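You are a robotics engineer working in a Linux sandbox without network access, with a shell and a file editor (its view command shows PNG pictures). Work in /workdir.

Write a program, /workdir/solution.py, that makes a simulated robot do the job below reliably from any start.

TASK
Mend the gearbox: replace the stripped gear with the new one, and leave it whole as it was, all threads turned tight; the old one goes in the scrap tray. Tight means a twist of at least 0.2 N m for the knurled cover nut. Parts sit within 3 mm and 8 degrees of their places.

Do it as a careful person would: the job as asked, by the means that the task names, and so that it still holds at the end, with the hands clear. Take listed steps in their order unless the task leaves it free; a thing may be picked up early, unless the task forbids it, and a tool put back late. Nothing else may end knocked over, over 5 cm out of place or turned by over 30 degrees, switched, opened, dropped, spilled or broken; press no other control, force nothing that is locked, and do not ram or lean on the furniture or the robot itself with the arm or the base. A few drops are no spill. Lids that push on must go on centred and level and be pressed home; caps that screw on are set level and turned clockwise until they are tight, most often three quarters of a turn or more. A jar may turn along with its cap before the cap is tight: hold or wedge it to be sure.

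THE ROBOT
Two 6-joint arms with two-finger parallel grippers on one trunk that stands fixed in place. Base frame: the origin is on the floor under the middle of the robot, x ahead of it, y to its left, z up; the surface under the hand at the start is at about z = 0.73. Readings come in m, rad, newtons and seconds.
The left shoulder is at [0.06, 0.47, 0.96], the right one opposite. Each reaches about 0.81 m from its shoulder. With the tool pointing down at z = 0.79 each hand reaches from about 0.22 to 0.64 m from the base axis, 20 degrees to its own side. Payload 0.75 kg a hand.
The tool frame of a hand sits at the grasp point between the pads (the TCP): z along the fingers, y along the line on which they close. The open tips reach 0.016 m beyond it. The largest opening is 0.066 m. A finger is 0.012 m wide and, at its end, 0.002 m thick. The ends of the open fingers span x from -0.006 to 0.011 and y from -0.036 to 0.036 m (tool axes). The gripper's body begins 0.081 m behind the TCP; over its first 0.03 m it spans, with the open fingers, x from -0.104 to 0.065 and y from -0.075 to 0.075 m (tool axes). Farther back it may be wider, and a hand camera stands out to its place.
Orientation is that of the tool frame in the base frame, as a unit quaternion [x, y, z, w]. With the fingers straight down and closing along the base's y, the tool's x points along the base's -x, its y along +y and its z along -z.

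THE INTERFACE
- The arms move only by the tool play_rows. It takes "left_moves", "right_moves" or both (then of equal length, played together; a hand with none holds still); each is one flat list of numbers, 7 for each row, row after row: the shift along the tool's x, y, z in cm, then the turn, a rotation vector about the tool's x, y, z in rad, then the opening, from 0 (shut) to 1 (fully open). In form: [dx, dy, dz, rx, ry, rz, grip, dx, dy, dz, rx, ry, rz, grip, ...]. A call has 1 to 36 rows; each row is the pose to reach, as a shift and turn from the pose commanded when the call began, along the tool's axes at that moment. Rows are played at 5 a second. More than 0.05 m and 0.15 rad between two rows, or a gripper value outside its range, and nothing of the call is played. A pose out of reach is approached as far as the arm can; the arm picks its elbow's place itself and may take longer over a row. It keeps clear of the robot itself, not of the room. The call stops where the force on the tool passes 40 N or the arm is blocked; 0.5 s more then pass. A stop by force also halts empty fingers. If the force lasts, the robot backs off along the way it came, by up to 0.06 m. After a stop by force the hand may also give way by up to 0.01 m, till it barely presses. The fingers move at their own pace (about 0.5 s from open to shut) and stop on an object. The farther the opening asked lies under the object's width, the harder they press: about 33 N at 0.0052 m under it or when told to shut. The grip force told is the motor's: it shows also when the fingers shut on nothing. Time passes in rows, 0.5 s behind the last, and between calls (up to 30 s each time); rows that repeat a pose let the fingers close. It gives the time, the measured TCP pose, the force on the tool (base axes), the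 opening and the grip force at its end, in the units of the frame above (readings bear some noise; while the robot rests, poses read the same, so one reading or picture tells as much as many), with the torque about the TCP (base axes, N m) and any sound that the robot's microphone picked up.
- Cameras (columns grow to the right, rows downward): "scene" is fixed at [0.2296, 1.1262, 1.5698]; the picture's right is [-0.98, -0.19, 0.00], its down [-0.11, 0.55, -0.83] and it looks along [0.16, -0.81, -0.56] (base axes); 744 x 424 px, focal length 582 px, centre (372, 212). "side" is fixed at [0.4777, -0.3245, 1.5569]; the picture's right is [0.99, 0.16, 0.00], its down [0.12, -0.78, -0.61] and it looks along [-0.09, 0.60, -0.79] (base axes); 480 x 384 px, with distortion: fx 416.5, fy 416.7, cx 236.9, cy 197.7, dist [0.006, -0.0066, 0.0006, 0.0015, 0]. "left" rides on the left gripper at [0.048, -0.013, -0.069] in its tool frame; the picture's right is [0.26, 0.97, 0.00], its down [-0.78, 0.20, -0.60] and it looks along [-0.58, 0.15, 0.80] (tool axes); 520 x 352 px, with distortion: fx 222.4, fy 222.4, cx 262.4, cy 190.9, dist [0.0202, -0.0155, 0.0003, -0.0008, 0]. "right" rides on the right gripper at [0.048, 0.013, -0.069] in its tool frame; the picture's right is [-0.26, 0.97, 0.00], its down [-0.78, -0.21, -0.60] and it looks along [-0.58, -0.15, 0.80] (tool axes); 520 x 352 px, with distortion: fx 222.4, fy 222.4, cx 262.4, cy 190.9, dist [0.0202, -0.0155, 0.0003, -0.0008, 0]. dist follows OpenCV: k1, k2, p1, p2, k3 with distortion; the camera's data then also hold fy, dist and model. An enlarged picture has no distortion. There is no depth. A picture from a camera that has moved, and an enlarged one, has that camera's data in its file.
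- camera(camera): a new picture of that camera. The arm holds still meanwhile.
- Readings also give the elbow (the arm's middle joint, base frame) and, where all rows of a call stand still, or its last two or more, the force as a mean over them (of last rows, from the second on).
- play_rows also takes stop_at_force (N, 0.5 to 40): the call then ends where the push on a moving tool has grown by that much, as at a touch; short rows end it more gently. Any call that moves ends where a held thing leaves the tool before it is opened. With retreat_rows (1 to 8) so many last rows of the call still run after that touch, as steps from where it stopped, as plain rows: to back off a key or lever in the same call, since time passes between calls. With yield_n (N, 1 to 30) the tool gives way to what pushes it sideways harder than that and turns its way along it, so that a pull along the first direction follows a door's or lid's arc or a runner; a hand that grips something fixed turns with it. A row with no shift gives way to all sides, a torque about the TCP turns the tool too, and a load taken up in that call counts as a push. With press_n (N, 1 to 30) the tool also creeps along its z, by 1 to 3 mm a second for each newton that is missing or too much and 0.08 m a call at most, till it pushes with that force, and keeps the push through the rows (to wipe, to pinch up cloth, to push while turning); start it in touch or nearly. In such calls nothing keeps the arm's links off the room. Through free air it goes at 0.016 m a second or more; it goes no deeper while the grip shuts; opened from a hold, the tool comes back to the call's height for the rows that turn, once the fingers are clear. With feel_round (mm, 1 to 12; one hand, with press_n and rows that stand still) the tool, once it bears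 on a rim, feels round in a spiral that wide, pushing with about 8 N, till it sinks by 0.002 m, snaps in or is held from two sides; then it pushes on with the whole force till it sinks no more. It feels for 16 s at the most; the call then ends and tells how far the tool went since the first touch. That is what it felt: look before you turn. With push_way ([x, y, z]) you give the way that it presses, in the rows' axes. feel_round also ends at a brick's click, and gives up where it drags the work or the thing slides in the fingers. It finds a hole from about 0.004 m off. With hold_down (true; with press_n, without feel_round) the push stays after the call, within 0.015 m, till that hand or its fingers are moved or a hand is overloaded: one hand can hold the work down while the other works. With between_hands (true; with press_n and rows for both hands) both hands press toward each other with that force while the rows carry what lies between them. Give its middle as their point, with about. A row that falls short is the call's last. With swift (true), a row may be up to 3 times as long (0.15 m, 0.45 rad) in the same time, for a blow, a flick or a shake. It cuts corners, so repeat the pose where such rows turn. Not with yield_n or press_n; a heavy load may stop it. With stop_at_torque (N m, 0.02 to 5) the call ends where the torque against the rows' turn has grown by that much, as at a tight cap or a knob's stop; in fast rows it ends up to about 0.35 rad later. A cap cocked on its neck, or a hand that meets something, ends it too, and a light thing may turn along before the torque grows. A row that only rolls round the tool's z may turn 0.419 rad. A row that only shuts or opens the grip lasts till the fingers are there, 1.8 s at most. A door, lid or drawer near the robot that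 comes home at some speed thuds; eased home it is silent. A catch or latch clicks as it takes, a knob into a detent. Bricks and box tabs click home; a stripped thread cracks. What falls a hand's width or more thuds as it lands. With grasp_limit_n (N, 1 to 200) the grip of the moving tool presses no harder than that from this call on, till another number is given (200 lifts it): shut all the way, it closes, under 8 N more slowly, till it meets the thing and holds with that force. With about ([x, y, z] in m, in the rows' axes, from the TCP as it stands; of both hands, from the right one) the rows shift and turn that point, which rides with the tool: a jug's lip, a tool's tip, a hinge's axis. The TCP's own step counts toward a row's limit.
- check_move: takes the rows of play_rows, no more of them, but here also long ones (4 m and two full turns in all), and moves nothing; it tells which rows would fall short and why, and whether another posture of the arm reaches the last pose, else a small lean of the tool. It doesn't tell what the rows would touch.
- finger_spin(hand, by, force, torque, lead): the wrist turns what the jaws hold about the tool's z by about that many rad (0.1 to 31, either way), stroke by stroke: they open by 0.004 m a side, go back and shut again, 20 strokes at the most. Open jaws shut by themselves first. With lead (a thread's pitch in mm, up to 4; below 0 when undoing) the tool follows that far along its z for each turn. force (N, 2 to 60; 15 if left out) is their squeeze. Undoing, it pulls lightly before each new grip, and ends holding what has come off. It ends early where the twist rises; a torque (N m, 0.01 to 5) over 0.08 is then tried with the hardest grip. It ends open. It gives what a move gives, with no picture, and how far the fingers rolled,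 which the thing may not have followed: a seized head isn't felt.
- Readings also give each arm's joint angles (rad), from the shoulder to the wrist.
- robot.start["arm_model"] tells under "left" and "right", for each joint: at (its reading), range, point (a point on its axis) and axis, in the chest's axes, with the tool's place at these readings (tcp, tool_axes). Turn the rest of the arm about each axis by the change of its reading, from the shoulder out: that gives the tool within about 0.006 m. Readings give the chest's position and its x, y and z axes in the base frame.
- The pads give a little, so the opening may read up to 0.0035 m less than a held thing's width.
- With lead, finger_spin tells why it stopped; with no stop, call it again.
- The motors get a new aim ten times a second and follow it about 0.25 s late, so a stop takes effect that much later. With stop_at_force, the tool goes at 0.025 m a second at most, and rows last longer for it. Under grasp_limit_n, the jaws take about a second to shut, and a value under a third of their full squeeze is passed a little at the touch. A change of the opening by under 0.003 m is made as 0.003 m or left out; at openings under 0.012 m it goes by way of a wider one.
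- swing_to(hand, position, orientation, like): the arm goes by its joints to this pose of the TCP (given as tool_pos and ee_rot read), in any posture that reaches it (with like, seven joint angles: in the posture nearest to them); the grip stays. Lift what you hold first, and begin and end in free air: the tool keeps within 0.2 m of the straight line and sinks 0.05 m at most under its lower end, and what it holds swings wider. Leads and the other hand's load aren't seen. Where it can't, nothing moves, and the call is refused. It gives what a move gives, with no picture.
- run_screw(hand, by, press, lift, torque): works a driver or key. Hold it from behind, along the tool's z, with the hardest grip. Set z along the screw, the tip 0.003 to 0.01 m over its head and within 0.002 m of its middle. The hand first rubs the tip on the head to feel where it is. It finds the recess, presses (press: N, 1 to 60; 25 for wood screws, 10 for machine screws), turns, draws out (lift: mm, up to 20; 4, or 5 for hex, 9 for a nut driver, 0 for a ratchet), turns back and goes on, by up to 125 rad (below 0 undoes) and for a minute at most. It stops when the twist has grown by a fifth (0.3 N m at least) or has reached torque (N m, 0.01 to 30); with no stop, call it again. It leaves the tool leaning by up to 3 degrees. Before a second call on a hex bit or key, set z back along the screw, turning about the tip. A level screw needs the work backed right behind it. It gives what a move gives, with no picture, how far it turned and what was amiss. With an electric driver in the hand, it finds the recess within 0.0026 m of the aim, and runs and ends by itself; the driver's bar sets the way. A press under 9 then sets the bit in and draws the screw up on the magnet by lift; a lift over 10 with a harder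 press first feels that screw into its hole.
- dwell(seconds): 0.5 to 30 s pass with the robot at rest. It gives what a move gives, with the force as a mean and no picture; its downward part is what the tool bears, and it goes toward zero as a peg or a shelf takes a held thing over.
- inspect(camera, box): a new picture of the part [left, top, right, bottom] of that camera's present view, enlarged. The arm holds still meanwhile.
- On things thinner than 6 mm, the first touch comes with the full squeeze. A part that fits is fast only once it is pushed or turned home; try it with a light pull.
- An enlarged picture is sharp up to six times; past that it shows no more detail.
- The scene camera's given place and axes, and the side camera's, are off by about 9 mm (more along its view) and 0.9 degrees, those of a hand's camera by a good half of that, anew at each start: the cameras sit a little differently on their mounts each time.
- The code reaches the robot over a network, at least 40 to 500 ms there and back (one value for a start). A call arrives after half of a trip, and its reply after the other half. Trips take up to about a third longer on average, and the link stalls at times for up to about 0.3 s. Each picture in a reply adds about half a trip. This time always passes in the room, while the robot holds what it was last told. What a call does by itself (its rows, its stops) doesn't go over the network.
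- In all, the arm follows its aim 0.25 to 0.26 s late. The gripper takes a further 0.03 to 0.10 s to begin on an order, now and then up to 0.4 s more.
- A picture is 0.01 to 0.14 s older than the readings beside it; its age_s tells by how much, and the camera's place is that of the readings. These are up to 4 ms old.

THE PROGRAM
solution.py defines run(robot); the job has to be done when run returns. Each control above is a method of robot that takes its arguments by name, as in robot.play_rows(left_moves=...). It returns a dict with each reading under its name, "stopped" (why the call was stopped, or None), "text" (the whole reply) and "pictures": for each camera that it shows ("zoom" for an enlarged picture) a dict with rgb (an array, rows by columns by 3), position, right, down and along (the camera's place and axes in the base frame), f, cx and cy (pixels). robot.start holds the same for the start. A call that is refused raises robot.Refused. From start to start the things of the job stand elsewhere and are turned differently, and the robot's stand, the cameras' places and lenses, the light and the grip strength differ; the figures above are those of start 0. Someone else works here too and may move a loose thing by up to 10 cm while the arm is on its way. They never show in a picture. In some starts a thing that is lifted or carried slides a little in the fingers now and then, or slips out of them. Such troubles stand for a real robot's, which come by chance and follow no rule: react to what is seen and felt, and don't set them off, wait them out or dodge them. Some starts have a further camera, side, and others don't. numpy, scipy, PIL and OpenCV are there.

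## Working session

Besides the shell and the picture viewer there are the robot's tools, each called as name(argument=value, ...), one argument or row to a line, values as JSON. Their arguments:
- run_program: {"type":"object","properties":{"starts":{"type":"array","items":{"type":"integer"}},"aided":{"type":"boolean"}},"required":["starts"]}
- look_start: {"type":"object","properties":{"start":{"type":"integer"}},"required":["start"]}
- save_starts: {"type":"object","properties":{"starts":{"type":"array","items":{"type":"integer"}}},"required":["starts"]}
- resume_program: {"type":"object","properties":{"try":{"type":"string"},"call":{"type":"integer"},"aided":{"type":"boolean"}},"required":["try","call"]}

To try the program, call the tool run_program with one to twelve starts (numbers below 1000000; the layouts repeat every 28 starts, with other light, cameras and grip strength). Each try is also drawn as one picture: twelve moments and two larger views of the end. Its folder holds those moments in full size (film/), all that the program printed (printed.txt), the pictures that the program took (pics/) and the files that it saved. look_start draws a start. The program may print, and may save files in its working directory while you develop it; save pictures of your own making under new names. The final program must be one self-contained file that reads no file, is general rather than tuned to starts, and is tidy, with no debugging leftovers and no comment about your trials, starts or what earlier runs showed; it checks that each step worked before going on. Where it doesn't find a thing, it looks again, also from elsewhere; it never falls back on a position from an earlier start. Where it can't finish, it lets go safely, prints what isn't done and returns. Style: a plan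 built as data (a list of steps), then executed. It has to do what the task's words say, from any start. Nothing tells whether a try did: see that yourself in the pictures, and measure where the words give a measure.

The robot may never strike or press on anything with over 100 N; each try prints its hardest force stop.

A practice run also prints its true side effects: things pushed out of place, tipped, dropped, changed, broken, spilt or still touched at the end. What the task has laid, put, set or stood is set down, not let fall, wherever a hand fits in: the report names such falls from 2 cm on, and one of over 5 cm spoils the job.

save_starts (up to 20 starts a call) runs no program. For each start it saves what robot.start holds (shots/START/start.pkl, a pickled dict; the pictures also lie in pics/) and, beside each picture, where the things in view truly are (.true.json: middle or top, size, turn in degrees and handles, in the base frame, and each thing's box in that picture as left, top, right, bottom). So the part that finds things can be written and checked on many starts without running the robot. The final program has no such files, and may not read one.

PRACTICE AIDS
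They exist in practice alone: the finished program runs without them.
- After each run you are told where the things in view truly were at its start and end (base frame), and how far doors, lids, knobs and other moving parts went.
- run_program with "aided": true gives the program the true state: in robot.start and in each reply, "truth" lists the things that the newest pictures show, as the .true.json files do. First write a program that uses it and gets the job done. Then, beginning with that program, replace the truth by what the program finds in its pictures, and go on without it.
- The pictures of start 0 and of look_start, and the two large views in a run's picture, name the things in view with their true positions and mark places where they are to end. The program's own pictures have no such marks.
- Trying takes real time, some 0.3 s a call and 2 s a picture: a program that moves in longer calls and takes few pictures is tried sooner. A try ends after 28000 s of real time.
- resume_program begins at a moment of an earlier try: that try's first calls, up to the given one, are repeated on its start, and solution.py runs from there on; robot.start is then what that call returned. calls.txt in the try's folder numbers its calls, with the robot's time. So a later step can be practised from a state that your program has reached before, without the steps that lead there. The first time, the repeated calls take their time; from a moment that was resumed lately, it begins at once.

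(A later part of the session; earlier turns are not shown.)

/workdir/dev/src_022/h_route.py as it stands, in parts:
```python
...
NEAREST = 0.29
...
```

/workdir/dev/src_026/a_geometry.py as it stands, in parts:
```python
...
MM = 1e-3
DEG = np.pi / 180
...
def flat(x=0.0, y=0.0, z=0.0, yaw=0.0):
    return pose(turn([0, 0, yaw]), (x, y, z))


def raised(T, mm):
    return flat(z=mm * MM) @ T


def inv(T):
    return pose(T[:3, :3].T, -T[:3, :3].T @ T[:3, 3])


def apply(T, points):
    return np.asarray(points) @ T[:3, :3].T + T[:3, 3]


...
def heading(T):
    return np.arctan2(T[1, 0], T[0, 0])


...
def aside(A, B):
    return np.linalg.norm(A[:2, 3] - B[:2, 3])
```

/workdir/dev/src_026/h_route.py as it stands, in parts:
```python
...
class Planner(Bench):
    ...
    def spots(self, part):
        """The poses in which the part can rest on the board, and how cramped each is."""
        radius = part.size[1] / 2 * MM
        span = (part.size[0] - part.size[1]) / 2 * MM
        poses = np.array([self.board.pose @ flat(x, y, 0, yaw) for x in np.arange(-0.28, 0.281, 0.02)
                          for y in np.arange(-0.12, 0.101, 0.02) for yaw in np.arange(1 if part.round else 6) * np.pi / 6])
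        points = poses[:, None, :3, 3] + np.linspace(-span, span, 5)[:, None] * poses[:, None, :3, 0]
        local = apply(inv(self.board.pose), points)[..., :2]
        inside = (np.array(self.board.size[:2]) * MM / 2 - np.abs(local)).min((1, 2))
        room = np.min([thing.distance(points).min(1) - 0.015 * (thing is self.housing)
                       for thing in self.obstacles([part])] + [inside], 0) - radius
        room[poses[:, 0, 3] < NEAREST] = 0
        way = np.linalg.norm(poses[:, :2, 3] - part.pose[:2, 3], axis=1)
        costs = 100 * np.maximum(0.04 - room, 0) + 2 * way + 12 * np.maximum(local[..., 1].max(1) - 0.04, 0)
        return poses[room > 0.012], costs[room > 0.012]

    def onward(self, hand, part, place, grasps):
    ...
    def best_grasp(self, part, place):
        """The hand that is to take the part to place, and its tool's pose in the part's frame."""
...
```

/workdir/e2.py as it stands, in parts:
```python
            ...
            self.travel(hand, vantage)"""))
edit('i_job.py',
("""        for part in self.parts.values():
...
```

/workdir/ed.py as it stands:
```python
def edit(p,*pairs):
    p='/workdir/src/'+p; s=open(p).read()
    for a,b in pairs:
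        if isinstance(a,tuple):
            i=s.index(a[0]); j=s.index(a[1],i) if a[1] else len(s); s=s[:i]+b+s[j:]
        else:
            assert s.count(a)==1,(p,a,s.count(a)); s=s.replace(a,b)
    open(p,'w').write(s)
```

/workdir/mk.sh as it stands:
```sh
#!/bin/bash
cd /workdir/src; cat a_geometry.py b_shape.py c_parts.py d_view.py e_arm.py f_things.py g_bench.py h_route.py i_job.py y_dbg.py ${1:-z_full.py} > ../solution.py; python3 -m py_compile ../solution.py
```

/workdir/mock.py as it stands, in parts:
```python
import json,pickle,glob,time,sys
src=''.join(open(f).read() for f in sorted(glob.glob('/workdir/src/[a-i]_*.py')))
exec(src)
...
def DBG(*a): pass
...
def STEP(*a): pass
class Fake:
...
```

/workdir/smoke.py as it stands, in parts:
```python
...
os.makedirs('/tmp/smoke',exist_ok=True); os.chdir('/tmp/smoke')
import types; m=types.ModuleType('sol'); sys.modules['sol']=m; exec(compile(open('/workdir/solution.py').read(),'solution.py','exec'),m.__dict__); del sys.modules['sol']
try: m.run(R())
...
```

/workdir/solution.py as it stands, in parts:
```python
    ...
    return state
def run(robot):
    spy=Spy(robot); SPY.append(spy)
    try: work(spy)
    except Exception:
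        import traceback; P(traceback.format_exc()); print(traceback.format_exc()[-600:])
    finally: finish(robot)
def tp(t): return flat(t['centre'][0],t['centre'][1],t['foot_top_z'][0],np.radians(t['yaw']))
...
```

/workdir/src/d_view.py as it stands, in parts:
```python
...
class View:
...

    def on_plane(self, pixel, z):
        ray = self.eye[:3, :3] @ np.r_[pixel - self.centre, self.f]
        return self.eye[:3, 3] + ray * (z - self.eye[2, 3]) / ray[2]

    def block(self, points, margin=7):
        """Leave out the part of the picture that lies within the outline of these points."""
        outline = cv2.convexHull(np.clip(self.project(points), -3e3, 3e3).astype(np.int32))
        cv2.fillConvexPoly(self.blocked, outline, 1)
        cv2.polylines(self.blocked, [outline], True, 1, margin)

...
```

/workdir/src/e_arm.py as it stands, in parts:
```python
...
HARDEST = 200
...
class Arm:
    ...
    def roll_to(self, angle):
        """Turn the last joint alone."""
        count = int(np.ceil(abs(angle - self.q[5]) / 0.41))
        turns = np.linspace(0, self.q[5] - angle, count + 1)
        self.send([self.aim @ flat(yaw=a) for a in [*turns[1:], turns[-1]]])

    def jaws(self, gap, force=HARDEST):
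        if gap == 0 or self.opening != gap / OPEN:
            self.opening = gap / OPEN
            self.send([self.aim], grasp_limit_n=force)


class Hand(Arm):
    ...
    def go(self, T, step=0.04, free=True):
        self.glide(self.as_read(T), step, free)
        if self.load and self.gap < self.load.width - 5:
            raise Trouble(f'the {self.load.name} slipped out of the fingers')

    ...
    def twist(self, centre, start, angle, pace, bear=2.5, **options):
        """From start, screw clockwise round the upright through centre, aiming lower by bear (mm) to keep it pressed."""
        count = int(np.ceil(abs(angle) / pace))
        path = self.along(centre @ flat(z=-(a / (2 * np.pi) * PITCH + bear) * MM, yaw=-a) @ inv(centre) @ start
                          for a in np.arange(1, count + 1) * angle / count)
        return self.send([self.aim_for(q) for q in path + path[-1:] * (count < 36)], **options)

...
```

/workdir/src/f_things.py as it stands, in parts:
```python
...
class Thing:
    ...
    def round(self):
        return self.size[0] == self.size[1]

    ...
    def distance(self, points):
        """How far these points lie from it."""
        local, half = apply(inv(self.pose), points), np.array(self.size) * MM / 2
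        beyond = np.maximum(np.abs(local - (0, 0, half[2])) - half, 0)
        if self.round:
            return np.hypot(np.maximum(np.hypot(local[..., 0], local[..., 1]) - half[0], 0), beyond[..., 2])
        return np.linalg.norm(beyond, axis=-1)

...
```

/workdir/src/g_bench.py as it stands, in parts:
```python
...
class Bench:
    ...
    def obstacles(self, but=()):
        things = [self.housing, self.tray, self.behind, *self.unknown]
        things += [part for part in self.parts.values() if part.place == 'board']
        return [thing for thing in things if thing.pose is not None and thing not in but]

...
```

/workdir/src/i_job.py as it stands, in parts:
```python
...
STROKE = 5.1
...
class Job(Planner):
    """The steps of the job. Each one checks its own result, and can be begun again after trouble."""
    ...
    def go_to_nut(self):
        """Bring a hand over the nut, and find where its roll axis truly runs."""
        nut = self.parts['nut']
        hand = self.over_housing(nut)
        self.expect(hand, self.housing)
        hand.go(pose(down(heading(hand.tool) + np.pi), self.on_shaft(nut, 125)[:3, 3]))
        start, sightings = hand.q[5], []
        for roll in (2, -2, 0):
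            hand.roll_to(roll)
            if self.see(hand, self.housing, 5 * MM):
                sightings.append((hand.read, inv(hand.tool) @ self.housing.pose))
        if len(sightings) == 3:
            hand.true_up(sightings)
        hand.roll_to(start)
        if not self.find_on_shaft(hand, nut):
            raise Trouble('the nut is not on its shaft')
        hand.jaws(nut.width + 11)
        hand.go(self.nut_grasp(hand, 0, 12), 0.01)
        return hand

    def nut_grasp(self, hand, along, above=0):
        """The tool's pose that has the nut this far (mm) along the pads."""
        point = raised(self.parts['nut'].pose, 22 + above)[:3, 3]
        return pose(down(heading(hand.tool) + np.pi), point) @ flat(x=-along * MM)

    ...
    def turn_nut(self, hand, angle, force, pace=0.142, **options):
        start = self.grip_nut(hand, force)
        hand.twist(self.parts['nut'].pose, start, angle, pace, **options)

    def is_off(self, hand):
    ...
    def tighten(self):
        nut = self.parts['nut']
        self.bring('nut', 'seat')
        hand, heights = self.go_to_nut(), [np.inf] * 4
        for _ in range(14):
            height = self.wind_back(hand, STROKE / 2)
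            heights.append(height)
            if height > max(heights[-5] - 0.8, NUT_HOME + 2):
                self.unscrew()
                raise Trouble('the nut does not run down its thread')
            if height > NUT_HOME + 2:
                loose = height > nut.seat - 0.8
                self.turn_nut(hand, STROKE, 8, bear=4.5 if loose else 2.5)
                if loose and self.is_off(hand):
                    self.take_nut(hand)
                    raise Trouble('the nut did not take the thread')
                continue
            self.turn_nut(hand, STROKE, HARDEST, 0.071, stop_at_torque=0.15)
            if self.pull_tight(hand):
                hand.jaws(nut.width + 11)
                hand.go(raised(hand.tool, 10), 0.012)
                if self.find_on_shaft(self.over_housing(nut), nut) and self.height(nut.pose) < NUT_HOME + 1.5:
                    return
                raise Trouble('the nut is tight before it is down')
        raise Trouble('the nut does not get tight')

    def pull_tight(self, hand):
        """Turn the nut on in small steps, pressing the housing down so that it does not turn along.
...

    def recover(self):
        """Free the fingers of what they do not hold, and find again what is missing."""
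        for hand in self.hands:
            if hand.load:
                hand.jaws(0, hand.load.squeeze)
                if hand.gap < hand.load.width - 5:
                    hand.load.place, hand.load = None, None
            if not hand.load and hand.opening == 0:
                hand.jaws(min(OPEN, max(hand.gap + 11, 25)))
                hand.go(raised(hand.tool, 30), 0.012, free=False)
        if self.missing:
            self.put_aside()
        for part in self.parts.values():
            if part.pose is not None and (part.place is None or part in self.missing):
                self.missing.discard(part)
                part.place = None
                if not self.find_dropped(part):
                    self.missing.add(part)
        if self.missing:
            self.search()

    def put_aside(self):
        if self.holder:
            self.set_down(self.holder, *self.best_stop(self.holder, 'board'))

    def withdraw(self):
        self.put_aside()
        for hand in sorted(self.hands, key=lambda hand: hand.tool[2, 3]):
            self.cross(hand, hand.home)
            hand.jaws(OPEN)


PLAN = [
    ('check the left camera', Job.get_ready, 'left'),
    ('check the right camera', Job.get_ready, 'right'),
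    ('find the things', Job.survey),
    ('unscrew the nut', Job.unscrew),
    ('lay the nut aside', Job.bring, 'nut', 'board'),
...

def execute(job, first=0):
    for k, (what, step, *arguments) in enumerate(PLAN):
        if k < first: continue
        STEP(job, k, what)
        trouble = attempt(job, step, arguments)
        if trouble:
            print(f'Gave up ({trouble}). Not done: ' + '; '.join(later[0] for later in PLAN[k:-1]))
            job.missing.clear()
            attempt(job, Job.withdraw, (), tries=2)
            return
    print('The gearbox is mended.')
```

```bash
cd /workdir && grep -n "==== step 13" runs/029_start127/log.txt; awk '/==== step 13/{f=1} f' runs/029_start127/log.txt | grep -v "truth\|lean\|SNAP" | sed 's/  */ /g' | cut -c1-130 | head -90
```

```text
397:[419] ==== step 13 turn the nut tight t None
[419] ==== step 13 turn the nut tight t None
[421] fit housing q=0.72 [418.3 321.4 741.8] yaw -37.4 tilt 0.0
[424] fit housing q=0.64 [418.3 321.3 742. ] yaw -37.5 tilt 0.1
[426] fit housing q=0.71 [418.6 321.2 742. ] yaw -37.6 tilt 0.2
[428] fit housing q=0.77 [419. 321. 742.2] yaw -37.5 tilt 0.2
[428] flange [ 0.6 -0.3 0. ] yaw -0.0 tilt 0.0
[430] fit housing q=0.74 [418.7 321. 741.8] yaw -37.5 tilt 0.1
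[431] fit nut q=0.95 [418.2 320.4 820.4] yaw 52.4 tilt 0.6
[435] fit nut q=0.94 [418.3 320.8 820.3] yaw 52.5 tilt 0.1
[438] settled [-0.3 -0.6 0.1]
[439] closed 25.2 at [ 0.2 -0.3 22.1] tiltxy [0.2 0. ]
[440] twist 5.1 tz -0.07 bear () push 5.0 roll -2.55 gap 24.8
[441] fit housing q=0.77 [418.9 320.8 741.9] yaw -37.6 tilt 0.3
[442] fit nut q=0.97 [418.8 321. 819.6] yaw 55.2 tilt 0.8
[442] off False
[445] fit nut q=0.92 [418.4 320.2 819.6] yaw 55.1 tilt 0.2
[448] settled [-0.8 -0.1 -0.9]
[449] closed 25.2 at [ 1.3 0.1 21.3] tiltxy [-0.1 0. ]
[450] twist 5.1 tz 0.05 bear () push 5.3 roll -2.55 gap 25.6
[451] fit housing q=0.76 [419.6 321.3 742.1] yaw -37.7 tilt 0.1
[452] fit nut q=0.97 [419.1 321.2 818.8] yaw 52.6 tilt 0.8
[452] off False
[455] fit nut q=0.92 [418.6 320.3 818.8] yaw 52.8 tilt 0.2
[456] settled [-0.3 0.1 -0.1]
[457] closed 25.2 at [ 0.9 0.2 21.9] tiltxy [ 0.1 -0. ]
[458] twist 5.1 tz -0.02 bear () push 1.9 roll -2.55 gap 24.8
[461] fit nut q=0.93 [418.6 320.4 817.9] yaw 54.8 tilt 0.2
[463] settled [-0. 0.8 -0.6]
[464] closed 25.2 at [ 1.8 0.2 21.5] tiltxy [-0.2 0.1]
[465] twist 5.1 tz 0.03 bear () push 4.4 roll -2.56 gap 25.2
[468] fit nut q=0.93 [418.6 320.4 817. ] yaw 63.0 tilt 0.2
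[469] settled [0.2 0.4 0.1]
[470] closed 25.6 at [ 1.2 0.2 22.2] tiltxy [-0.2 -0. ]
[471] twist 5.1 tz 0.01 bear () push 3.5 roll -2.55 gap 24.8
[474] fit nut q=0.93 [418.7 320.3 816.4] yaw 54.8 tilt 0.2
[475] settled [ 0.5 0.3 -0.2]
[476] closed 25.2 at [ 1.1 0.3 21.8] tiltxy [0. 0.]
[477] twist 5.1 tz 0.06 bear () push 6.5 roll -2.54 gap 25.2
[480] fit nut q=0.92 [419. 320.1 815.5] yaw 48.0 tilt 0.2
[481] settled [-0.2 -0.6 0.1]
[482] closed 24.8 at [ 0.6 -0.2 22.2] tiltxy [ 0.1 -0. ]
[484] twist 5.1 tz 0.05 bear () push 6.9 roll -2.56 gap 24.8
[487] fit nut q=0.90 [418.3 320.2 814.7] yaw 57.3 tilt 0.2
[488] twist 0.045 tz 0.04 bear (0,) push -0.8 roll 0.55 gap 36.7
[489] twist 0.045 tz 0.09 bear (0,) push -1.9 roll 0.51 gap 36.7
[490] twist 0.045 tz 0.01 bear (0,) push -0.4 roll 0.46 gap 36.7
[491] twist 0.045 tz 0.01 bear (0,) push -1.3 roll 0.42 gap 36.7
[493] settled [-0.4 -0.3 -0.1]
[494] closed 24.5 at [ 3.1 0. 21.9] tiltxy [0.1 0. ]
[495] twist 0.045 tz 0.07 bear (2.5,) push 1.9 roll 0.36 gap 24.5
[496] twist 0.045 tz 0.07 bear (4.0,) push 7.4 roll 0.32 gap 24.5
[497] twist 0.045 tz 0.04 bear (4.0,) push 8.7 roll 0.27 gap 24.5
[498] twist 0.045 tz 0.04 bear (4.0,) push 9.0 roll 0.23 gap 24.5
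[499] twist 0.045 tz 0.04 bear (4.0,) push 9.2 roll 0.19 gap 24.5
[500] twist 0.045 tz 0.03 bear (4.0,) push 3.5 roll 0.14 gap 24.5
[500] felt 0.04 [ 0.03 0.03 0. 0. 0. -0.01]
[503] fit nut q=0.90 [418.9 320. 814.6] yaw 57.3 tilt 0.2
[504] settled [ 0.4 -0.2 0.4]
[505] closed 24.8 at [ 1. 0.2 22.5] tiltxy [ 0.1 -0.1]
[507] !! {'stopped': 'stopped in row 35 (left hand): the torque grew by the amount asked; the commanded pose is now the measured o
[507] twist 5.1 tz -0.08 bear () push 0.1 roll -2.36 gap 16.2
[510] fit nut q=0.13 [419.1 323.6 814.4] yaw 63.1 tilt 0.0
[510] PRINT Trouble: the nut is not where it was
[514] fit housing q=0.73 [422.7 326.6 742.1] yaw -38.3 tilt 0.1
[517] fit housing q=0.70 [422.9 326.7 742.1] yaw -38.4 tilt 0.1
[519] fit housing q=0.70 [422.8 327. 741.5] yaw -38.6 tilt 0.1
[521] fit housing q=0.76 [422.6 326.7 742.4] yaw -38.5 tilt 0.1
[521] flange [ 0.3 -0.2 0. ] yaw -0.0 tilt 0.1
[523] fit housing q=0.68 [422.6 326.6 741.9] yaw -38.4 tilt 0.1
[524] fit nut q=0.95 [422.3 326.5 814.2] yaw 67.2 tilt 0.7
[528] fit nut q=0.93 [421.9 326.7 814.2] yaw 67.3 tilt 0.2
[529] settled [0.6 0.1 0.3]
[530] closed 24.8 at [ 0.4 0.1 22.4] tiltxy [0.2 0. ]
[531] !! {'stopped': 'stopped in row 4 (left hand): the torque grew by the amount asked; the commanded pose is now the measured on
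[531] twist 5.1 tz -0.08 bear () push -0.4 roll 2.38 gap 24.1
[534] fit nut q=0.91 [421.4 326.2 814.4] yaw 81.9 tilt 0.3
[535] twist 0.045 tz 0.0 bear (0,) push -1.0 roll 0.57 gap 37.1
[536] twist 0.045 tz -0.03 bear (0,) push -1.8 roll 0.52 gap 37.1
[537] twist 0.045 tz -0.01 bear (0,) push -1.1 roll 0.48 gap 37.1
[538] twist 0.045 tz -0.03 bear (0,) push 0.3 roll 0.43 gap 37.1
[541] settled [-0.3 0.2 0.1]
[542] closed 24.8 at [ 3.1 0. 22.1] tiltxy [ 0.1 -0. ]
[543] twist 0.045 tz 0.12 bear (2.5,) push 2.6 roll 0.41 gap 24.8
[544] twist 0.045 tz 0.2 bear (4.0,) push 4.7 roll 0.37 gap 24.5
[545] twist 0.045 tz 0.14 bear (5.5,) push 3.8 roll 0.32 gap 24.5
[546] twist 0.045 tz 0.15 bear (7.0,) push 8.2 roll 0.28 gap 24.5
[547] twist 0.045 tz 0.27 bear (7.0,) push 8.2 roll 0.24 gap 24.5
[548] twist 0.045 tz 0.36 bear (7.0,) push 8.3 roll 0.20 gap 24.5
[549] twist 0.045 tz 0.45 bear (7.0,) push 8.8 roll 0.18 gap 24.5
[549] felt -0.02 [0.14 0.22 0.16 0.17 0.29 0.38 0.47]
```

```bash
cd /workdir && for d in runs/029_start* runs/027_start*; do echo "== ${d##*/}"; awk '/==== step 13/{f=1} f' $d/log.txt | grep "twist 5.1\|fit nut\|!!" | tail -6 | sed 's/  */ /g; s/yaw.*//; s/bear (0.071,)//' | cut -c1-110; done 2>/dev/null | head -120
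```

```text
== 029_start103
== 029_start120
[487] fit nut q=0.93 [332.9 3.7 814.4] 
[502] fit nut q=0.89 [333.7 3.3 814.3] 
[506] !! {'stopped': 'stopped in row 6 (left hand): the torque grew by the amount asked; the commanded pose is
[506] twist 5.1 tz -0.2 bear () push 0.8 roll 2.19 gap 25.0
[509] fit nut q=0.93 [332.8 3.5 814.4] 
[531] fit nut q=0.92 [332.4 3.3 814.6] 
== 029_start121
[483] twist 5.1 tz 0.04 bear () push -1.0 roll -2.55 gap 25.1
[486] fit nut q=0.95 [382.2 109. 815.5] 
[492] !! {'stopped': 'stopped in row 9 (left hand): the torque grew by the amount asked; the commanded pose is
[492] twist 5.1 tz -0.17 bear () push -0.9 roll -0.58 gap 24.8
[495] fit nut q=0.95 [381.8 109.1 815.1] 
[523] fit nut q=0.96 [382.3 109.6 814.3] 
== 029_start122
[498] fit nut q=0.74 [410.9 140.3 815.5] 
[513] fit nut q=0.89 [411.7 140.8 814.7] 
[518] !! {'stopped': 'stopped in row 8 (left hand): the torque grew by the amount asked; the commanded pose is
[518] twist 5.1 tz -0.04 bear () push 0.4 roll -0.45 gap 24.3
[521] fit nut q=0.77 [410.3 140.9 815. ] 
[548] fit nut q=0.91 [410.4 141.1 814.4] 
== 029_start123
[480] fit nut q=0.77 [351.8 137.3 815.1] 
[496] fit nut q=0.92 [352.7 137.3 814.6] 
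[501] !! {'stopped': 'stopped in row 6 (left hand): the torque grew by the amount asked; the commanded pose is
[501] twist 5.1 tz -0.1 bear () push 0.0 roll -0.32 gap 24.4
[504] fit nut q=0.77 [352. 137.4 814.8] 
[528] fit nut q=0.93 [352.7 137.3 814.5] 
== 029_start124
[460] fit nut q=0.94 [330.9 243.5 814.9] 
[475] fit nut q=0.94 [330.8 244.4 814.4] 
[481] !! {'stopped': 'stopped in row 9 (left hand): the torque grew by the amount asked; the commanded pose is
[481] twist 5.1 tz -0.18 bear () push 0.8 roll -0.57 gap 24.3
[484] fit nut q=0.95 [330.6 243.9 814.5] 
[503] fit nut q=0.95 [330.7 243.4 814.8] 
== 029_start125
[531] fit nut q=0.92 [477. 74.3 815.3] 
[547] fit nut q=0.94 [477.9 74.5 815.1] 
[552] !! {'stopped': 'stopped in row 25 (left hand): the torque grew by the amount asked; the commanded pose i
[552] twist 5.1 tz -0.13 bear () push 2.2 roll -1.72 gap 24.1
[555] fit nut q=0.91 [477.2 74.1 814.9] 
[576] fit nut q=0.95 [477.4 74.4 814.5] 
== 029_start126
[467] fit nut q=0.97 [339.6 103.3 815. ] 
[483] fit nut q=0.94 [340.3 104.2 814.9] 
[488] !! {'stopped': 'stopped in row 10 (left hand): the torque grew by the amount asked; the commanded pose i
[488] twist 5.1 tz -0.15 bear () push -0.1 roll -0.58 gap 24.6
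[491] fit nut q=0.97 [339.6 103.6 814.5] 
[510] fit nut q=0.97 [339.8 102.5 814.9] 
== 029_start127
[528] fit nut q=0.93 [421.9 326.7 814.2] 
[531] !! {'stopped': 'stopped in row 4 (left hand): the torque grew by the amount asked; the commanded pose is
[531] twist 5.1 tz -0.08 bear () push -0.4 roll 2.38 gap 24.1
[534] fit nut q=0.91 [421.4 326.2 814.4] 
[550] !! {'left hand out of reach, approached as far as the arm can': "row 1 (row 1: the arm can't take that p
[556] fit nut q=0.94 [422.1 326.6 814.3] 
== 029_start128
[500] fit nut q=0.94 [356.6 -55.6 813.4] 
[517] fit nut q=0.88 [356.4 -55.6 813.5] 
[522] !! {'stopped': 'stopped in row 7 (right hand): the torque grew by the amount asked; the commanded pose i
[522] twist 5.1 tz -0.19 bear () push 1.4 roll -0.42 gap 24.8
[525] fit nut q=0.96 [356.5 -55.7 813.1] 
[545] fit nut q=0.92 [357.2 -56.9 813.5] 
== 029_start129
[502] fit nut q=0.77 [448.5 96.8 815.3] 
[518] fit nut q=0.82 [449.2 96.9 814.4] 
[523] !! {'stopped': 'stopped in row 9 (left hand): the torque grew by the amount asked; the commanded pose is
[523] twist 5.1 tz -0.14 bear () push 1.0 roll -0.56 gap 24.6
[526] fit nut q=0.77 [448.8 96.7 814.5] 
[554] fit nut q=0.94 [449.2 96.8 814.4] 
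== 029_start130
[484] fit nut q=0.77 [422.6 266.2 814.7] 
[499] fit nut q=0.80 [422.9 266.2 814.3] 
[503] !! {'stopped': 'stopped in row 17 (left hand): the torque grew by the amount asked; the commanded pose i
[503] twist 5.1 tz -0.18 bear () push 0.6 roll -1.12 gap 24.7
[506] fit nut q=0.78 [422.7 266.2 813.9] 
[530] fit nut q=0.94 [424. 266.3 814.2] 
== 027_start102
== 027_start103
[747] fit nut q=0.91 [376.8 237.2 813.8] 
[751] fit nut q=0.91 [376.5 237.7 813.7] 
[754] !! {'stopped': 'stopped in row 6 (left hand): the torque grew by the amount asked; the commanded pose is
[754] twist 5.1 tz -0.26 bear () push 1.8 roll 2.25 gap 24.1
[757] fit nut q=0.88 [376.6 237.3 813.9] 
[776] !! {'left hand out of reach, approached as far as the arm can': "row 1 (row 1: the arm can't take that p
== 027_start104
[518] fit nut q=0.87 [351.9 112.6 814.7] 
[534] fit nut q=0.91 [352.1 112.7 814.3] 
[538] !! {'stopped': 'stopped in row 10 (left hand): the torque grew by the amount asked; the commanded pose i
[538] twist 5.1 tz -0.03 bear () push -0.1 roll -0.59 gap 24.4
[541] fit nut q=0.86 [352.1 112.4 814.5] 
[558] fit nut q=0.90 [351.4 112.6 814.4] 
== 027_start105
[541] fit nut q=0.93 [369.2 134.9 814.2] 
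[556] fit nut q=0.95 [369.7 134.8 814. ] 
[559] !! {'stopped': 'stopped in row 36 (left hand): the torque grew by the amount asked; the commanded pose i
[559] twist 5.1 tz -0.01 bear () push -1.3 roll 0.09 gap 24.3
[562] fit nut q=0.93 [369.4 135.1 813.6] 
[587] fit nut q=0.92 [369.4 135. 814.2] 
== 027_start106
[463] fit nut q=0.94 [401. 206. 815.] 
[480] fit nut q=0.91 [401.5 205.9 814.9] 
[484] !! {'stopped': 'stopped in row 12 (left hand): the torque grew by the amount asked; the commanded pose i
[484] twist 5.1 tz -0.12 bear () push 0.5 roll -0.78 gap 24.6
[487] fit nut q=0.94 [401.3 206. 814.8] 
[508] fit nut q=0.95 [401.4 205.3 814.7] 
== 027_start107
[479] fit nut q=0.93 [335.9 201.7 815. ] 
[495] fit nut q=0.93 [336.3 201.9 814.7] 
[498] !! {'stopped': 'stopped in row 36 (left hand): the torque grew by the amount asked; the commanded pose i
[498] twist 5.1 tz -0.15 bear () push 1.0 roll 0.02 gap 24.1
[501] fit nut q=0.94 [335.9 201.8 814.4] 
[524] fit nut q=0.95 [336. 201.3 814.7] 
== 027_start108
[494] fit nut q=0.79 [383.4 78.7 814.5] 
[510] fit nut q=0.89 [383.6 79.3 814.1] 
[515] !! {'stopped': 'stopped in row 7 (left hand): the torque grew by the amount asked; the commanded pose is
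[515] twist 5.1 tz -0.2 bear () push 1.0 roll -0.44 gap 24.8
[518] fit nut q=0.78 [383. 79.1 814.2] 
```

```bash
cd /workdir && python3 - <<'E'
from ed import edit
edit('i_job.py',
("""        hand.jaws(nut.width + 11)
        hand.roll_to(roll)
""","""        hand.jaws(nut.width + 11)
        if aside(hand.tool, nut.pose) > 4 * MM:
            hand.go(raised(hand.tool, 12), 0.01, free=False)
            hand.go(self.nut_grasp(hand, 0, 12), 0.01)
        hand.roll_to(roll)
"""),
("""        hand.twist(self.parts['nut'].pose, start, angle, pace, **options)
""","""        return hand.twist(self.parts['nut'].pose, start, angle, pace, **options)
"""),
("for _ in range(14):","for _ in range(20):"),
("""                continue
            self.turn_nut(hand, STROKE, HARDEST, 0.071, stop_at_torque=0.15)
            if self.pull_tight(hand):
""","""            elif self.turn_nut(hand, 2.5, HARDEST, 0.07, stop_at_torque=0.15)['stopped'] and self.pull_tight(hand):
"""))
E
cat t32.py | head -30; ls shots | sort -n | tr '\n' ' '; timeout 500 python3 t32.py 2>&1 | tail -25
```

```text
import pickle,glob,sys,numpy as np
n_runs=0
for run in sorted(glob.glob(sys.argv[1])):
    try: d=pickle.load(open(run+'/log.pkl','rb'))
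    except Exception: continue
    tr={t['name']:t for t in d['start'].get('truth') or [] if 'centre' in t}; n_runs+=1; near={}
    for i,(n,kw,o,x) in enumerate(d['log']):
        for k,t in tr.items():
            for s in('left','right'):
                if o.get(s+'_tool_pos') and o[s+'_grip_width']<.039 and o[s+'_grip_force']>3 and np.linalg.norm(np.array(o[s+'_tool_pos'])-t['centre'])<.045: near[k]=i
        for t in o.get('truth') or []:
            k=t['name']
            if 'centre' not in t: continue
            if k in tr:
                a,b=np.array(tr[k]['centre']),np.array(t['centre'])
                if np.linalg.norm(a-b)>.015 and abs(a[2]-b[2])<.002 and (b[2]<.77 or 'housing' in k) and i-near.get(k,-99)>6: print(run[5:],i+1,k,a[:2],b[:2],round(np.linalg.norm(a-b)*1e3),t['yaw']-tr[k]['yaw'])
            tr[k]=t
print(n_runs)
0 1 2 3 4 5 6 7 8 9 10 11 12 13 14 15 16 17 18 19 20 21 22 23 24 25 26 27 Traceback (most recent call last):
  File "/workdir/t32.py", line 3, in <module>
    for run in sorted(glob.glob(sys.argv[1])):
                                ~~~~~~~~^^^
IndexError: list index out of range
```

```bash
cd /workdir && timeout 550 python3 t32.py 'runs/02[0-9]_start*' 2>&1 | tail -32; cat t30.py | head -30
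```

```text
020_start32 331 knurled cover nut [0.434 0.379] [0.34  0.408] 98 -17.0
020_start54 231 new gear [ 0.49  -0.116] [ 0.467 -0.069] 52 2.0
022_start67 222 stripped gear [ 0.31  -0.047] [ 0.275 -0.009] 52 1.0
022_start77 230 stripped gear [0.291 0.005] [ 0.267 -0.06 ] 69 0.0
023_start79 227 stripped gear [0.361 0.056] [0.378 0.081] 30 -2.0
023_start81 252 stripped gear [0.312 0.016] [0.232 0.038] 83 5.0
026_start92 311 gear cover [0.364 0.181] [0.459 0.18 ] 95 0.0
027_start102 239 new gear [0.449 0.059] [0.49  0.027] 52 5.0
027_start110 297 new gear [ 0.49  -0.116] [ 0.514 -0.172] 61 5.0
028_start119 367 knurled cover nut [0.441 0.386] [0.384 0.416] 64 -19.0
029_start103 299 gear cover [0.304 0.048] [0.232 0.058] 73 -2.0
029_start121 243 stripped gear [0.318 0.025] [0.346 0.013] 30 -2.0
029_start129 249 new gear [ 0.354 -0.044] [ 0.42  -0.058] 67 3.0
80
import pickle,glob,sys,numpy as np,collections
keys=collections.Counter()
for run in sorted(glob.glob(sys.argv[1])):
    d=pickle.load(open(run+'/log.pkl','rb')); tr={t['name']:t for t in d['start'].get('truth') or []}
    L=d['log']
    def at(i):
        t=dict(tr0)
        for n,kw,o,x in L[:i]:
            for u in o.get('truth') or []: t[u['name']]=u
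        return t
    tr0=tr
    for i,(n,kw,o,x) in enumerate(L):
        for k,v in o.items():
            if not k.startswith(('left_','right_','chest','text','pictures','truth','left joints','right joints')) and k not in('t','stopped') and v is not None and 'of its own' not in k: keys[(k[:50],str(v)[:60] if 'sound' in k or 'heard' in k else '')]+=1
        if 'left the tool' in (o.get('stopped') or ''):
            side='left' if 'left_moves' in kw else 'right'
            a,b=at(i),at(i+7); p=np.array(o[side+'_tool_pos'])
            nm=min((k for k in a if k in('gear cover','new gear','output gear','stripped gear','knurled cover nut')),key=lambda k:np.linalg.norm(np.array(a[k]['centre'])-(L[i-1][2].get(side+'_tool_pos') or L[i-2][2].get(side+'_tool_pos') or p))+abs(a[k]['foot_top_z'][1]-p[2])*.3)
            f=lambda t:(np.round(np.array(t['centre'][:2])*1e3).tolist(),round(t['foot_top_z'][0]*1e3-742),t.get('tilt'))
            print(run[5:],i+1,nm,'before',f(a[nm]),'tool',np.round((p-(0,0,.742))*1e3),o['stopped'][11:17],'after',f(b[nm]))
for k,v in keys.most_common(): print(v,k)
```

```bash
cd /workdir && cat > t37.py <<'E'
import sys
args=sys.argv[1:]; sys.argv=sys.argv[:1]
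exec(open('mock.py').read())
rng=np.random.default_rng(0); RES=[]
def risk(job,part,place):
    T0=part.pose; bad=[];n=0
    while n<14:
        a,r=rng.uniform(0,6.283),rng.uniform(.03,.1); T=flat(r*np.cos(a),r*np.sin(a))@T0
        span=(part.size[0]-part.size[1])/2*MM; pts=T[:3,3]+np.linspace(-span,span,5)[:,None]*T[:3,0]; rad=part.size[1]/2*MM
        loc=apply(inv(job.board.pose),pts)[:,:2]
        if (np.array([.32,.16])-np.abs(loc)).min()<rad*.5 or min(t.distance(pts).min() for t in job.obstacles([part]))<rad+.005: continue
        n+=1; part.pose=T
        try: job.best_grasp(part,place)
        except Trouble: bad.append(tuple(np.round(T[:2,3],2)))
    part.pose=T0
    RES.append((part.name,len(bad)/n))
    if bad: print('  ',N,part.name,np.round(T0[:2,3],2),round(heading(T0)/DEG),len(bad),[tuple(map(float,b)) for b in bad[:3]])
pk2=Job.pick
def pick2(s,p,h,g):
    if p.place=='board': risk(s,p,'tray' if p.name=='stripped gear' else 'seat')
    pk2(s,p,h,g)
Job.pick=pick2
def print(*a,**k):
    if 'mended' not in str(a[0]): __builtins__.print(*a,**k)
for N in map(int,args):
    F=Fake(N); OUT=[]; job=Job(F)
    for h in job.hands: h.sag*=0; h.play*=0; h.aim=h.read
    execute(job)
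for k in {r[0] for r in RES}: print(k,sum(r[0]==k for r in RES),round(np.mean([r[1] for r in RES if r[0]==k]),3))
E
(timeout 570 python3 t37.py $(seq 0 13) > v/a.txt 2>&1 &) ; timeout 570 python3 t37.py $(seq 14 27); sleep 8; cat v/a.txt
```

```text
   22 cover [0.29 0.23] -92 5 [(0.24, 0.31), (0.22, 0.17), (0.24, 0.21)]
stripped gear 8 0.0
new gear 15 0.0
cover 14 0.026
output gear 14 0.0
nut 14 0.0
   10 cover [0.3  0.29] 57 1 [(0.23, 0.25)]
nut 14 0.0
cover 14 0.005
output gear 14 0.0
new gear 16 0.0
stripped gear 7 0.0
```

```bash
cd /workdir && python3 - <<'E'
from ed import edit
edit('h_route.py',
("""        return poses[room > 0.012], costs[room > 0.012]
""","""        costs += 30 * np.maximum(NEAREST + span - poses[:, 0, 3], 0)
        return poses[room > 0.012], costs[room > 0.012]
"""))
E
(timeout 570 python3 t37.py 10 22 19 3 > v/a.txt 2>&1 &) ; timeout 500 python3 mock.py 0 3 13 19 22 10; cat v/a.txt; cat src/x11.py; grep -l "tumble" runs/028*/log.txt
```

```text
The gearbox is mended.
0 314 112 803 5s >(0.43,0.43) | L cov >(0.54,0.26) | L out >(0.51,0.41) | L/10 str >tray | L new >S | L out >S | L cov >S | L nut >S
The gearbox is mended.
3 319 112 836 5s >(0.30,0.19) | L cov >(0.31,0.04) | L out >(0.31,0.26) | R/28 str >tray | R/28 new >S | L out >S | L cov >S | L nut >S
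The gearbox is mended.
13 358 122 911 6s >(0.42,0.33) | L cov >(0.40,0.23) | L out >(0.50,0.33) | L str >(0.35,-0.02) | R str >tray | R/10 new >(0.35,-0.02) | L new >S | L out >S | L cov >S | L nut >S
The gearbox is mended.
19 315 112 811 4s >(0.35,0.41) | L cov >(0.31,0.05) | L out >(0.30,0.35) | L/20 str >tray | L new >S | L out >S | L cov >S | L nut >S
The gearbox is mended.
22 312 112 789 4s >(0.36,0.38) | L cov >(0.30,0.01) | L out >(0.29,0.33) | L/20 str >tray | L new >S | L out >S | L cov >S | L nut >S
The gearbox is mended.
10 336 117 865 5s >(0.40,0.35) | L cov >(0.33,0.25) | L out >(0.30,0.33) | L str >(0.30,0.05) | R str >tray | L new >S | L out >S | L cov >S | L nut >S
_print=print
def print(*a): P('PRINT',*a); TR('gear','nut','scrap tray'); _print(f'[{len(LOG)+OFFSET[0]}]',*[str(x)[:110] for x in a])
def STEP(job,k,what):
    P('==== step',k,what,'t',getattr(SPY[0],'last',{}).get('t') if LOG else 0); snap(str(k),(job,k)); TR('housing')
def trace(cls,name,fmt):
    f=getattr(cls,name)
    def g(*a,**k):
        r=f(*a,**k); P(fmt(r,*a,**k)); return r
    setattr(cls,name,g)
def lean(h): return f'lean {np.round(turn_vector(h.lean)/DEG,1)} rise {h.rise*1e3:.1f}'
def gripstr(G): return f'{np.round(G[:3,3]*1e3,1)} tiltxy {np.round(np.degrees(np.arcsin(G[:2,2])),1)}'
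trace(Hand,'carry',lambda r,h,T,*a,**k:f' carry z {(T[2,3]-BOARD_Z)*1e3:.1f} err {np.round((h.load.pose-T)[:3,3]*1e3,1)} tilt {tilt(h.load.pose)/DEG:.1f} gap {h.gap:.1f}')
trace(Hand,'check_load',lambda r,h:f' grip {gripstr(h.load.grip)}')
trace(Hand,'look',lambda r,h,*a,**k:f'   {h.side} {lean(h)}')
trace(Hand,'true_up',lambda r,h,*a:f' flange {show(h.flange)}')
trace(Job,'close_on',lambda r,j,h,p,f:f' closed {h.gap:.1f} at {gripstr(inv(h.tool)@p.pose)}')
trace(Job,'best_grasp',lambda r,j,p,pl:f'GRASP {p.name} {r[0].side} {show(p.pose@r[1])}')
trace(Job,'best_stop',lambda r,j,h,pl:f'STOP {r[0]} {show(r[1])}')
trace(Hand,'twist',lambda r,h,c,s,a,*x,**k:f' twist {a} tz {r[h.side+"_ft_torque"][2]} bear {x[1:]} push {h.push} roll {h.q[5]:.2f} gap {h.gap:.1f}')
trace(Hand,'circle',lambda r,h,T,rad:f' CIRCLE {rad} z {(h.load.pose[2,3]-BOARD_Z)*1e3:.1f} err {np.round((h.tool-T)[:3,3]*1e3,1)}')
trace(Hand,'settle',lambda r,h,T,**k:f' settled {np.round((h.tool-T)[:3,3]*1e3,1)}')
trace(Job,'is_off',lambda r,j,h:f' off {r}')
def work(robot):
    if os.path.exists('/workdir/resume.txt') and robot.start['t']>0:
        job,k=unsnap(open('/workdir/resume.txt').read().strip()); execute(job,k)
    else: execute(Job(robot))

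TN={'nut':'knurled cover nut','cover':'gear cover'}
def drops(job):
    rng=np.random.default_rng(len(LOG)); done=[]
    for name in ('new gear','output gear','nut','cover'):
        part=job.parts[name]
        for k in range(3):
            try:
                job.pick(part,*job.best_grasp(part,'seat')); hand=job.holder
                stop,T=job.best_stop(hand,'seat')
                if stop!='seat':
                    job.set_down(hand,stop,T); continue
                line=[flat(*(part.pose[:2,3]-T[:2,3])*s)@T for s in np.linspace(0,1,200)]
                line=[L for L in line if job.housing.distance(L[:3,3])<.8*part.size[1]/2*MM and aside(L,T)>.008]
                L=line[rng.integers(len(line))]
                job.travel(hand,raised(L,100-job.height(L))@inv(part.grip))
                at=part.pose; hand.load=None; hand.jaws(OPEN); part.place=None
                hand.go(raised(hand.tool,20)); hand.view()
            except Trouble as e:
                P('PRINT exp',e); job.recover(); continue
            t=SPY[0].truth[TN.get(name,name)]; c=np.array(t['centre']); H=job.housing.pose
            _print(name,'from',np.round(apply(inv(H),at[:3,3])*1e3),'to',np.round(apply(inv(H),c)*1e3),'tilt',t['tilt'])
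            P('DROP',name,np.round(apply(inv(H),at[:3,3])*1e3),np.round(apply(inv(H),c)*1e3),t['tilt'])
            if t['tilt']<4 and abs(t['foot_top_z'][0]-.742)<.003:
                part.pose=flat(*c[:2],BOARD_Z,np.radians(t['yaw'])); part.place='board'; continue
            if c[2]<.7: break
            part.pose=at; snap(name.split()[0],(job,0))
            for a in heading(H)+np.arange(4)*np.pi/2:
                G=pose(down(a),(*(at[:2,3]-.06*np.array([np.cos(a),np.sin(a)])),BOARD_Z+.15))
                if G[0,3]<.27 or hand.posture(hand.as_read(G)) is None or hand.slack(G[None])[0][0]<.005: continue
                job.travel(hand,G); job.see(hand,job.housing,ROUGHLY)
                DBG('tumble '+name,hand,hand.view(np.array([[*at[:2,3],z] for z in (.742,.80)]),.075),None,at,0)
                DBG('near '+name,hand,hand.view(c+np.array([[0,0,-.02],[0,0,.02]]),part.size[0]*.6*MM),None,at,0)
            job.unknown.append(Thing('x',(60,60,70),pose=flat(*c[:2],BOARD_Z)))
            break
PLAN[9:]=[('drops',drops)]
runs/028_start112/log.txt
runs/028_start113/log.txt
runs/028_start114/log.txt
runs/028_start115/log.txt
runs/028_start116/log.txt
runs/028_start117/log.txt
runs/028_start118/log.txt
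runs/028_start119/log.txt
```

```bash
cd /workdir && timeout 550 python3 t30.py 'runs/02[0-79]_start*' 2>&1 | cut -c1-170 | head -50
```

```text
022_start67 184 output gear before ([328.0, 114.0], 89, 1) tool [462. 260. 128.] row 12 after ([446.0, 240.0], 0, 0)
022_start73 172 output gear before ([430.0, 61.0], 37, 0) tool [433.  65.  85.] row 8  after ([431.0, 61.0], 37, 0)
022_start73 354 gear cover before ([314.0, 186.0], 18, 0) tool [315. 195. 115.] row 9  after ([315.0, 187.0], 0, 0)
022_start76 179 output gear before ([329.0, 82.0], 60, 1) tool [333.  83. 112.] row 8  after ([329.0, 82.0], 37, 0)
022_start76 196 output gear before ([328.0, 82.0], 49, 0) tool [332.  83. 100.] row 7  after ([328.0, 82.0], 37, 0)
022_start76 319 new gear before ([406.0, -17.0], 18, 0) tool [404. -13. 138.] row 11 after ([401.0, -46.0], 0, 0)
022_start77 321 output gear before ([295.0, 268.0], 9, 0) tool [298. 267.  54.] row 7  after ([296.0, 269.0], 0, 0)
023_start81 177 output gear before ([311.0, 148.0], 37, 0) tool [311. 142.  81.] row 7  after ([311.0, 148.0], 37, 0)
023_start85 441 knurled cover nut before ([325.0, 142.0], 72, 0) tool [315. 133.  95.] row 35 after ([325.0, 142.0], 72, 0)
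026_start100 161 gear cover before ([356.0, -51.0], 97, 0) tool [ 499. -108.  118.] row 17 after ([499.0, -109.0], 0, 0)
026_start95 261 new gear before ([351.0, 11.0], 19, 0) tool [351.  10. 118.] row 8  after ([351.0, 11.0], 0, 0)
026_start98 194 stripped gear before ([341.0, 109.0], 37, 0) tool [342. 106.  83.] row 7  after ([341.0, 109.0], 37, 0)
026_start98 280 new gear before ([456.0, 108.0], 19, 0) tool [454. 100. 114.] row 7  after ([455.0, 109.0], 0, 0)
026_start98 305 new gear before ([376.0, 119.0], 99, 0) tool [366. 116. 134.] row 7  after ([391.0, 132.0], -5, 58)
027_start102 259 new gear before ([489.0, 30.0], 99, 1) tool [449. 224. 140.] row 30 after ([454.0, 218.0], -9, 55)
027_start104 138 gear cover before ([352.0, 110.0], 75, 0) tool [351. 111. 103.] row 8  after ([351.0, 110.0], 64, 0)
027_start110 194 gear cover before ([414.0, 187.0], 0, 0) tool [416. 185.  26.] row 1  after ([409.0, 179.0], 0, 0)
027_start110 457 gear cover before ([391.0, 11.0], 102, 1) tool [368.   7. 157.] row 7  after ([362.0, -119.0], -742, 0)
027_start111 359 output gear before ([413.0, 248.0], 19, 1) tool [415. 249. 102.] row 7  after ([412.0, 247.0], 0, 0)
261 ('stops so far', '')
59 ('left hand would fall short', '')
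11 ('stopped in row 7 (left hand)', '')
9 ('stopped in row 36 (left hand)', '')
9 ('left hand out of reach, approached as far as the a', '')
8 ('stopped in row 8 (left hand)', '')
8 ('stopped in row 6 (left hand)', '')
5 ('stopped in row 33 (left hand)', '')
5 ('stopped in row 35 (left hand)', '')
5 ('stopped in row 9 (left hand)', '')
5 ('stopped in row 5 (left hand)', '')
4 ('stopped in row 10 (left hand)', '')
4 ('stopped in row 4 (left hand)', '')
3 ('stopped in row 32 (left hand)', '')
3 ('stopped in row 12 (left hand)', '')
3 ('stopped in row 11 (left hand)', '')
2 ('stopped in row 22 (left hand)', '')
2 ('stopped in row 3 (left hand)', '')
1 ('stopped in row 34 (right hand)', '')
1 ('stopped in row 21 (left hand)', '')
1 ('stopped in row 29 (left hand)', '')
1 ('stopped in row 34 (left hand)', '')
1 ('stopped in row 17 (right hand)', '')
1 ('stopped in row 14 (right hand)', '')
1 ('stopped in row 30 (left hand)', '')
1 ('stopped in row 18 (left hand)', '')
1 ('stopped in row 1 (left hand)', '')
1 ('heard', 'thud')
1 ('stopped in row 14 (left hand)', '')
1 ('stopped in row 25 (left hand)', '')
1 ('stopped in row 7 (right hand)', '')
```

```bash
cd /workdir && python3 - <<'E'
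from ed import edit
edit('i_job.py',
('''    def recover(self):
        """Free the fingers of what they do not hold, and find again what is missing."""
        for hand in self.hands:
''','''    def free_fingers(self):
        """Make sure of the load, and open fingers that are shut on anything else."""
        for hand in self.hands:
'''),
('''                hand.go(raised(hand.tool, 30), 0.012, free=False)
        if self.missing:
''','''                hand.go(raised(hand.tool, 30), 0.012, free=False)

    def recover(self):
        """Find again what got lost or was moved."""
        self.free_fingers()
        if self.missing:
'''),
('''    def withdraw(self):
        self.put_aside()
''','''    def withdraw(self):
        self.free_fingers()
        self.put_aside()
'''))
edit('d_view.py',(("    def on_plane(","    def block("),""))
E
cat > mkfinal.py <<'E'
import re,glob,ast,collections
doc='''"""Mends the gearbox: takes it apart, swaps the stripped gear for the new one, and closes it again.

Things are found by fitting models of their edges to the pictures of the hand cameras. The job itself is PLAN, at the
end of this file; each of its steps checks its result, and is begun again after what went wrong has been made good.
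"""
'''
src=''.join(open(f).read() for f in sorted(glob.glob('/workdir/src/[a-i]_*.py')))
src=re.sub(r'(?m)^ *(DBG|P|STEP)\(.*\n','',src)
src=src.replace('def execute(job, first=0):','def execute(job):').replace('        if k < first: continue\n','')
src=doc+src.rstrip()+'\n\n\ndef run(robot):\n    execute(Job(robot))\n'
open('/workdir/solution.py','w').write(src)
tree=ast.parse(src); words=collections.Counter(re.findall(r'[A-Za-z_]\w*',src))
print('lines',src.count('\n'),'longest',max(map(len,src.split('\n'))),'once:',[n.name for n in ast.walk(tree) if isinstance(n,(ast.FunctionDef,ast.ClassDef)) and words[n.name]<2],[w for w,c in words.items() if w.isupper() and c<2])
E
python3 mkfinal.py; ./mk.sh; python3 smoke.py | tail -3; python3 mock.py 0 3 13 | tail -6 | cut -c1-60
```

```text
lines 1659 longest 127 once: [] ['INTER_LINEAR', 'BORDER_REPLICATE', 'TM_CCORR']
smoke ok
The gearbox is mended.
0 314 112 803 5s >(0.43,0.43) | L cov >(0.54,0.26) | L out >
The gearbox is mended.
3 319 112 836 5s >(0.30,0.19) | L cov >(0.31,0.04) | L out >
The gearbox is mended.
13 358 122 911 7s >(0.42,0.33) | L cov >(0.40,0.23) | L out 
```

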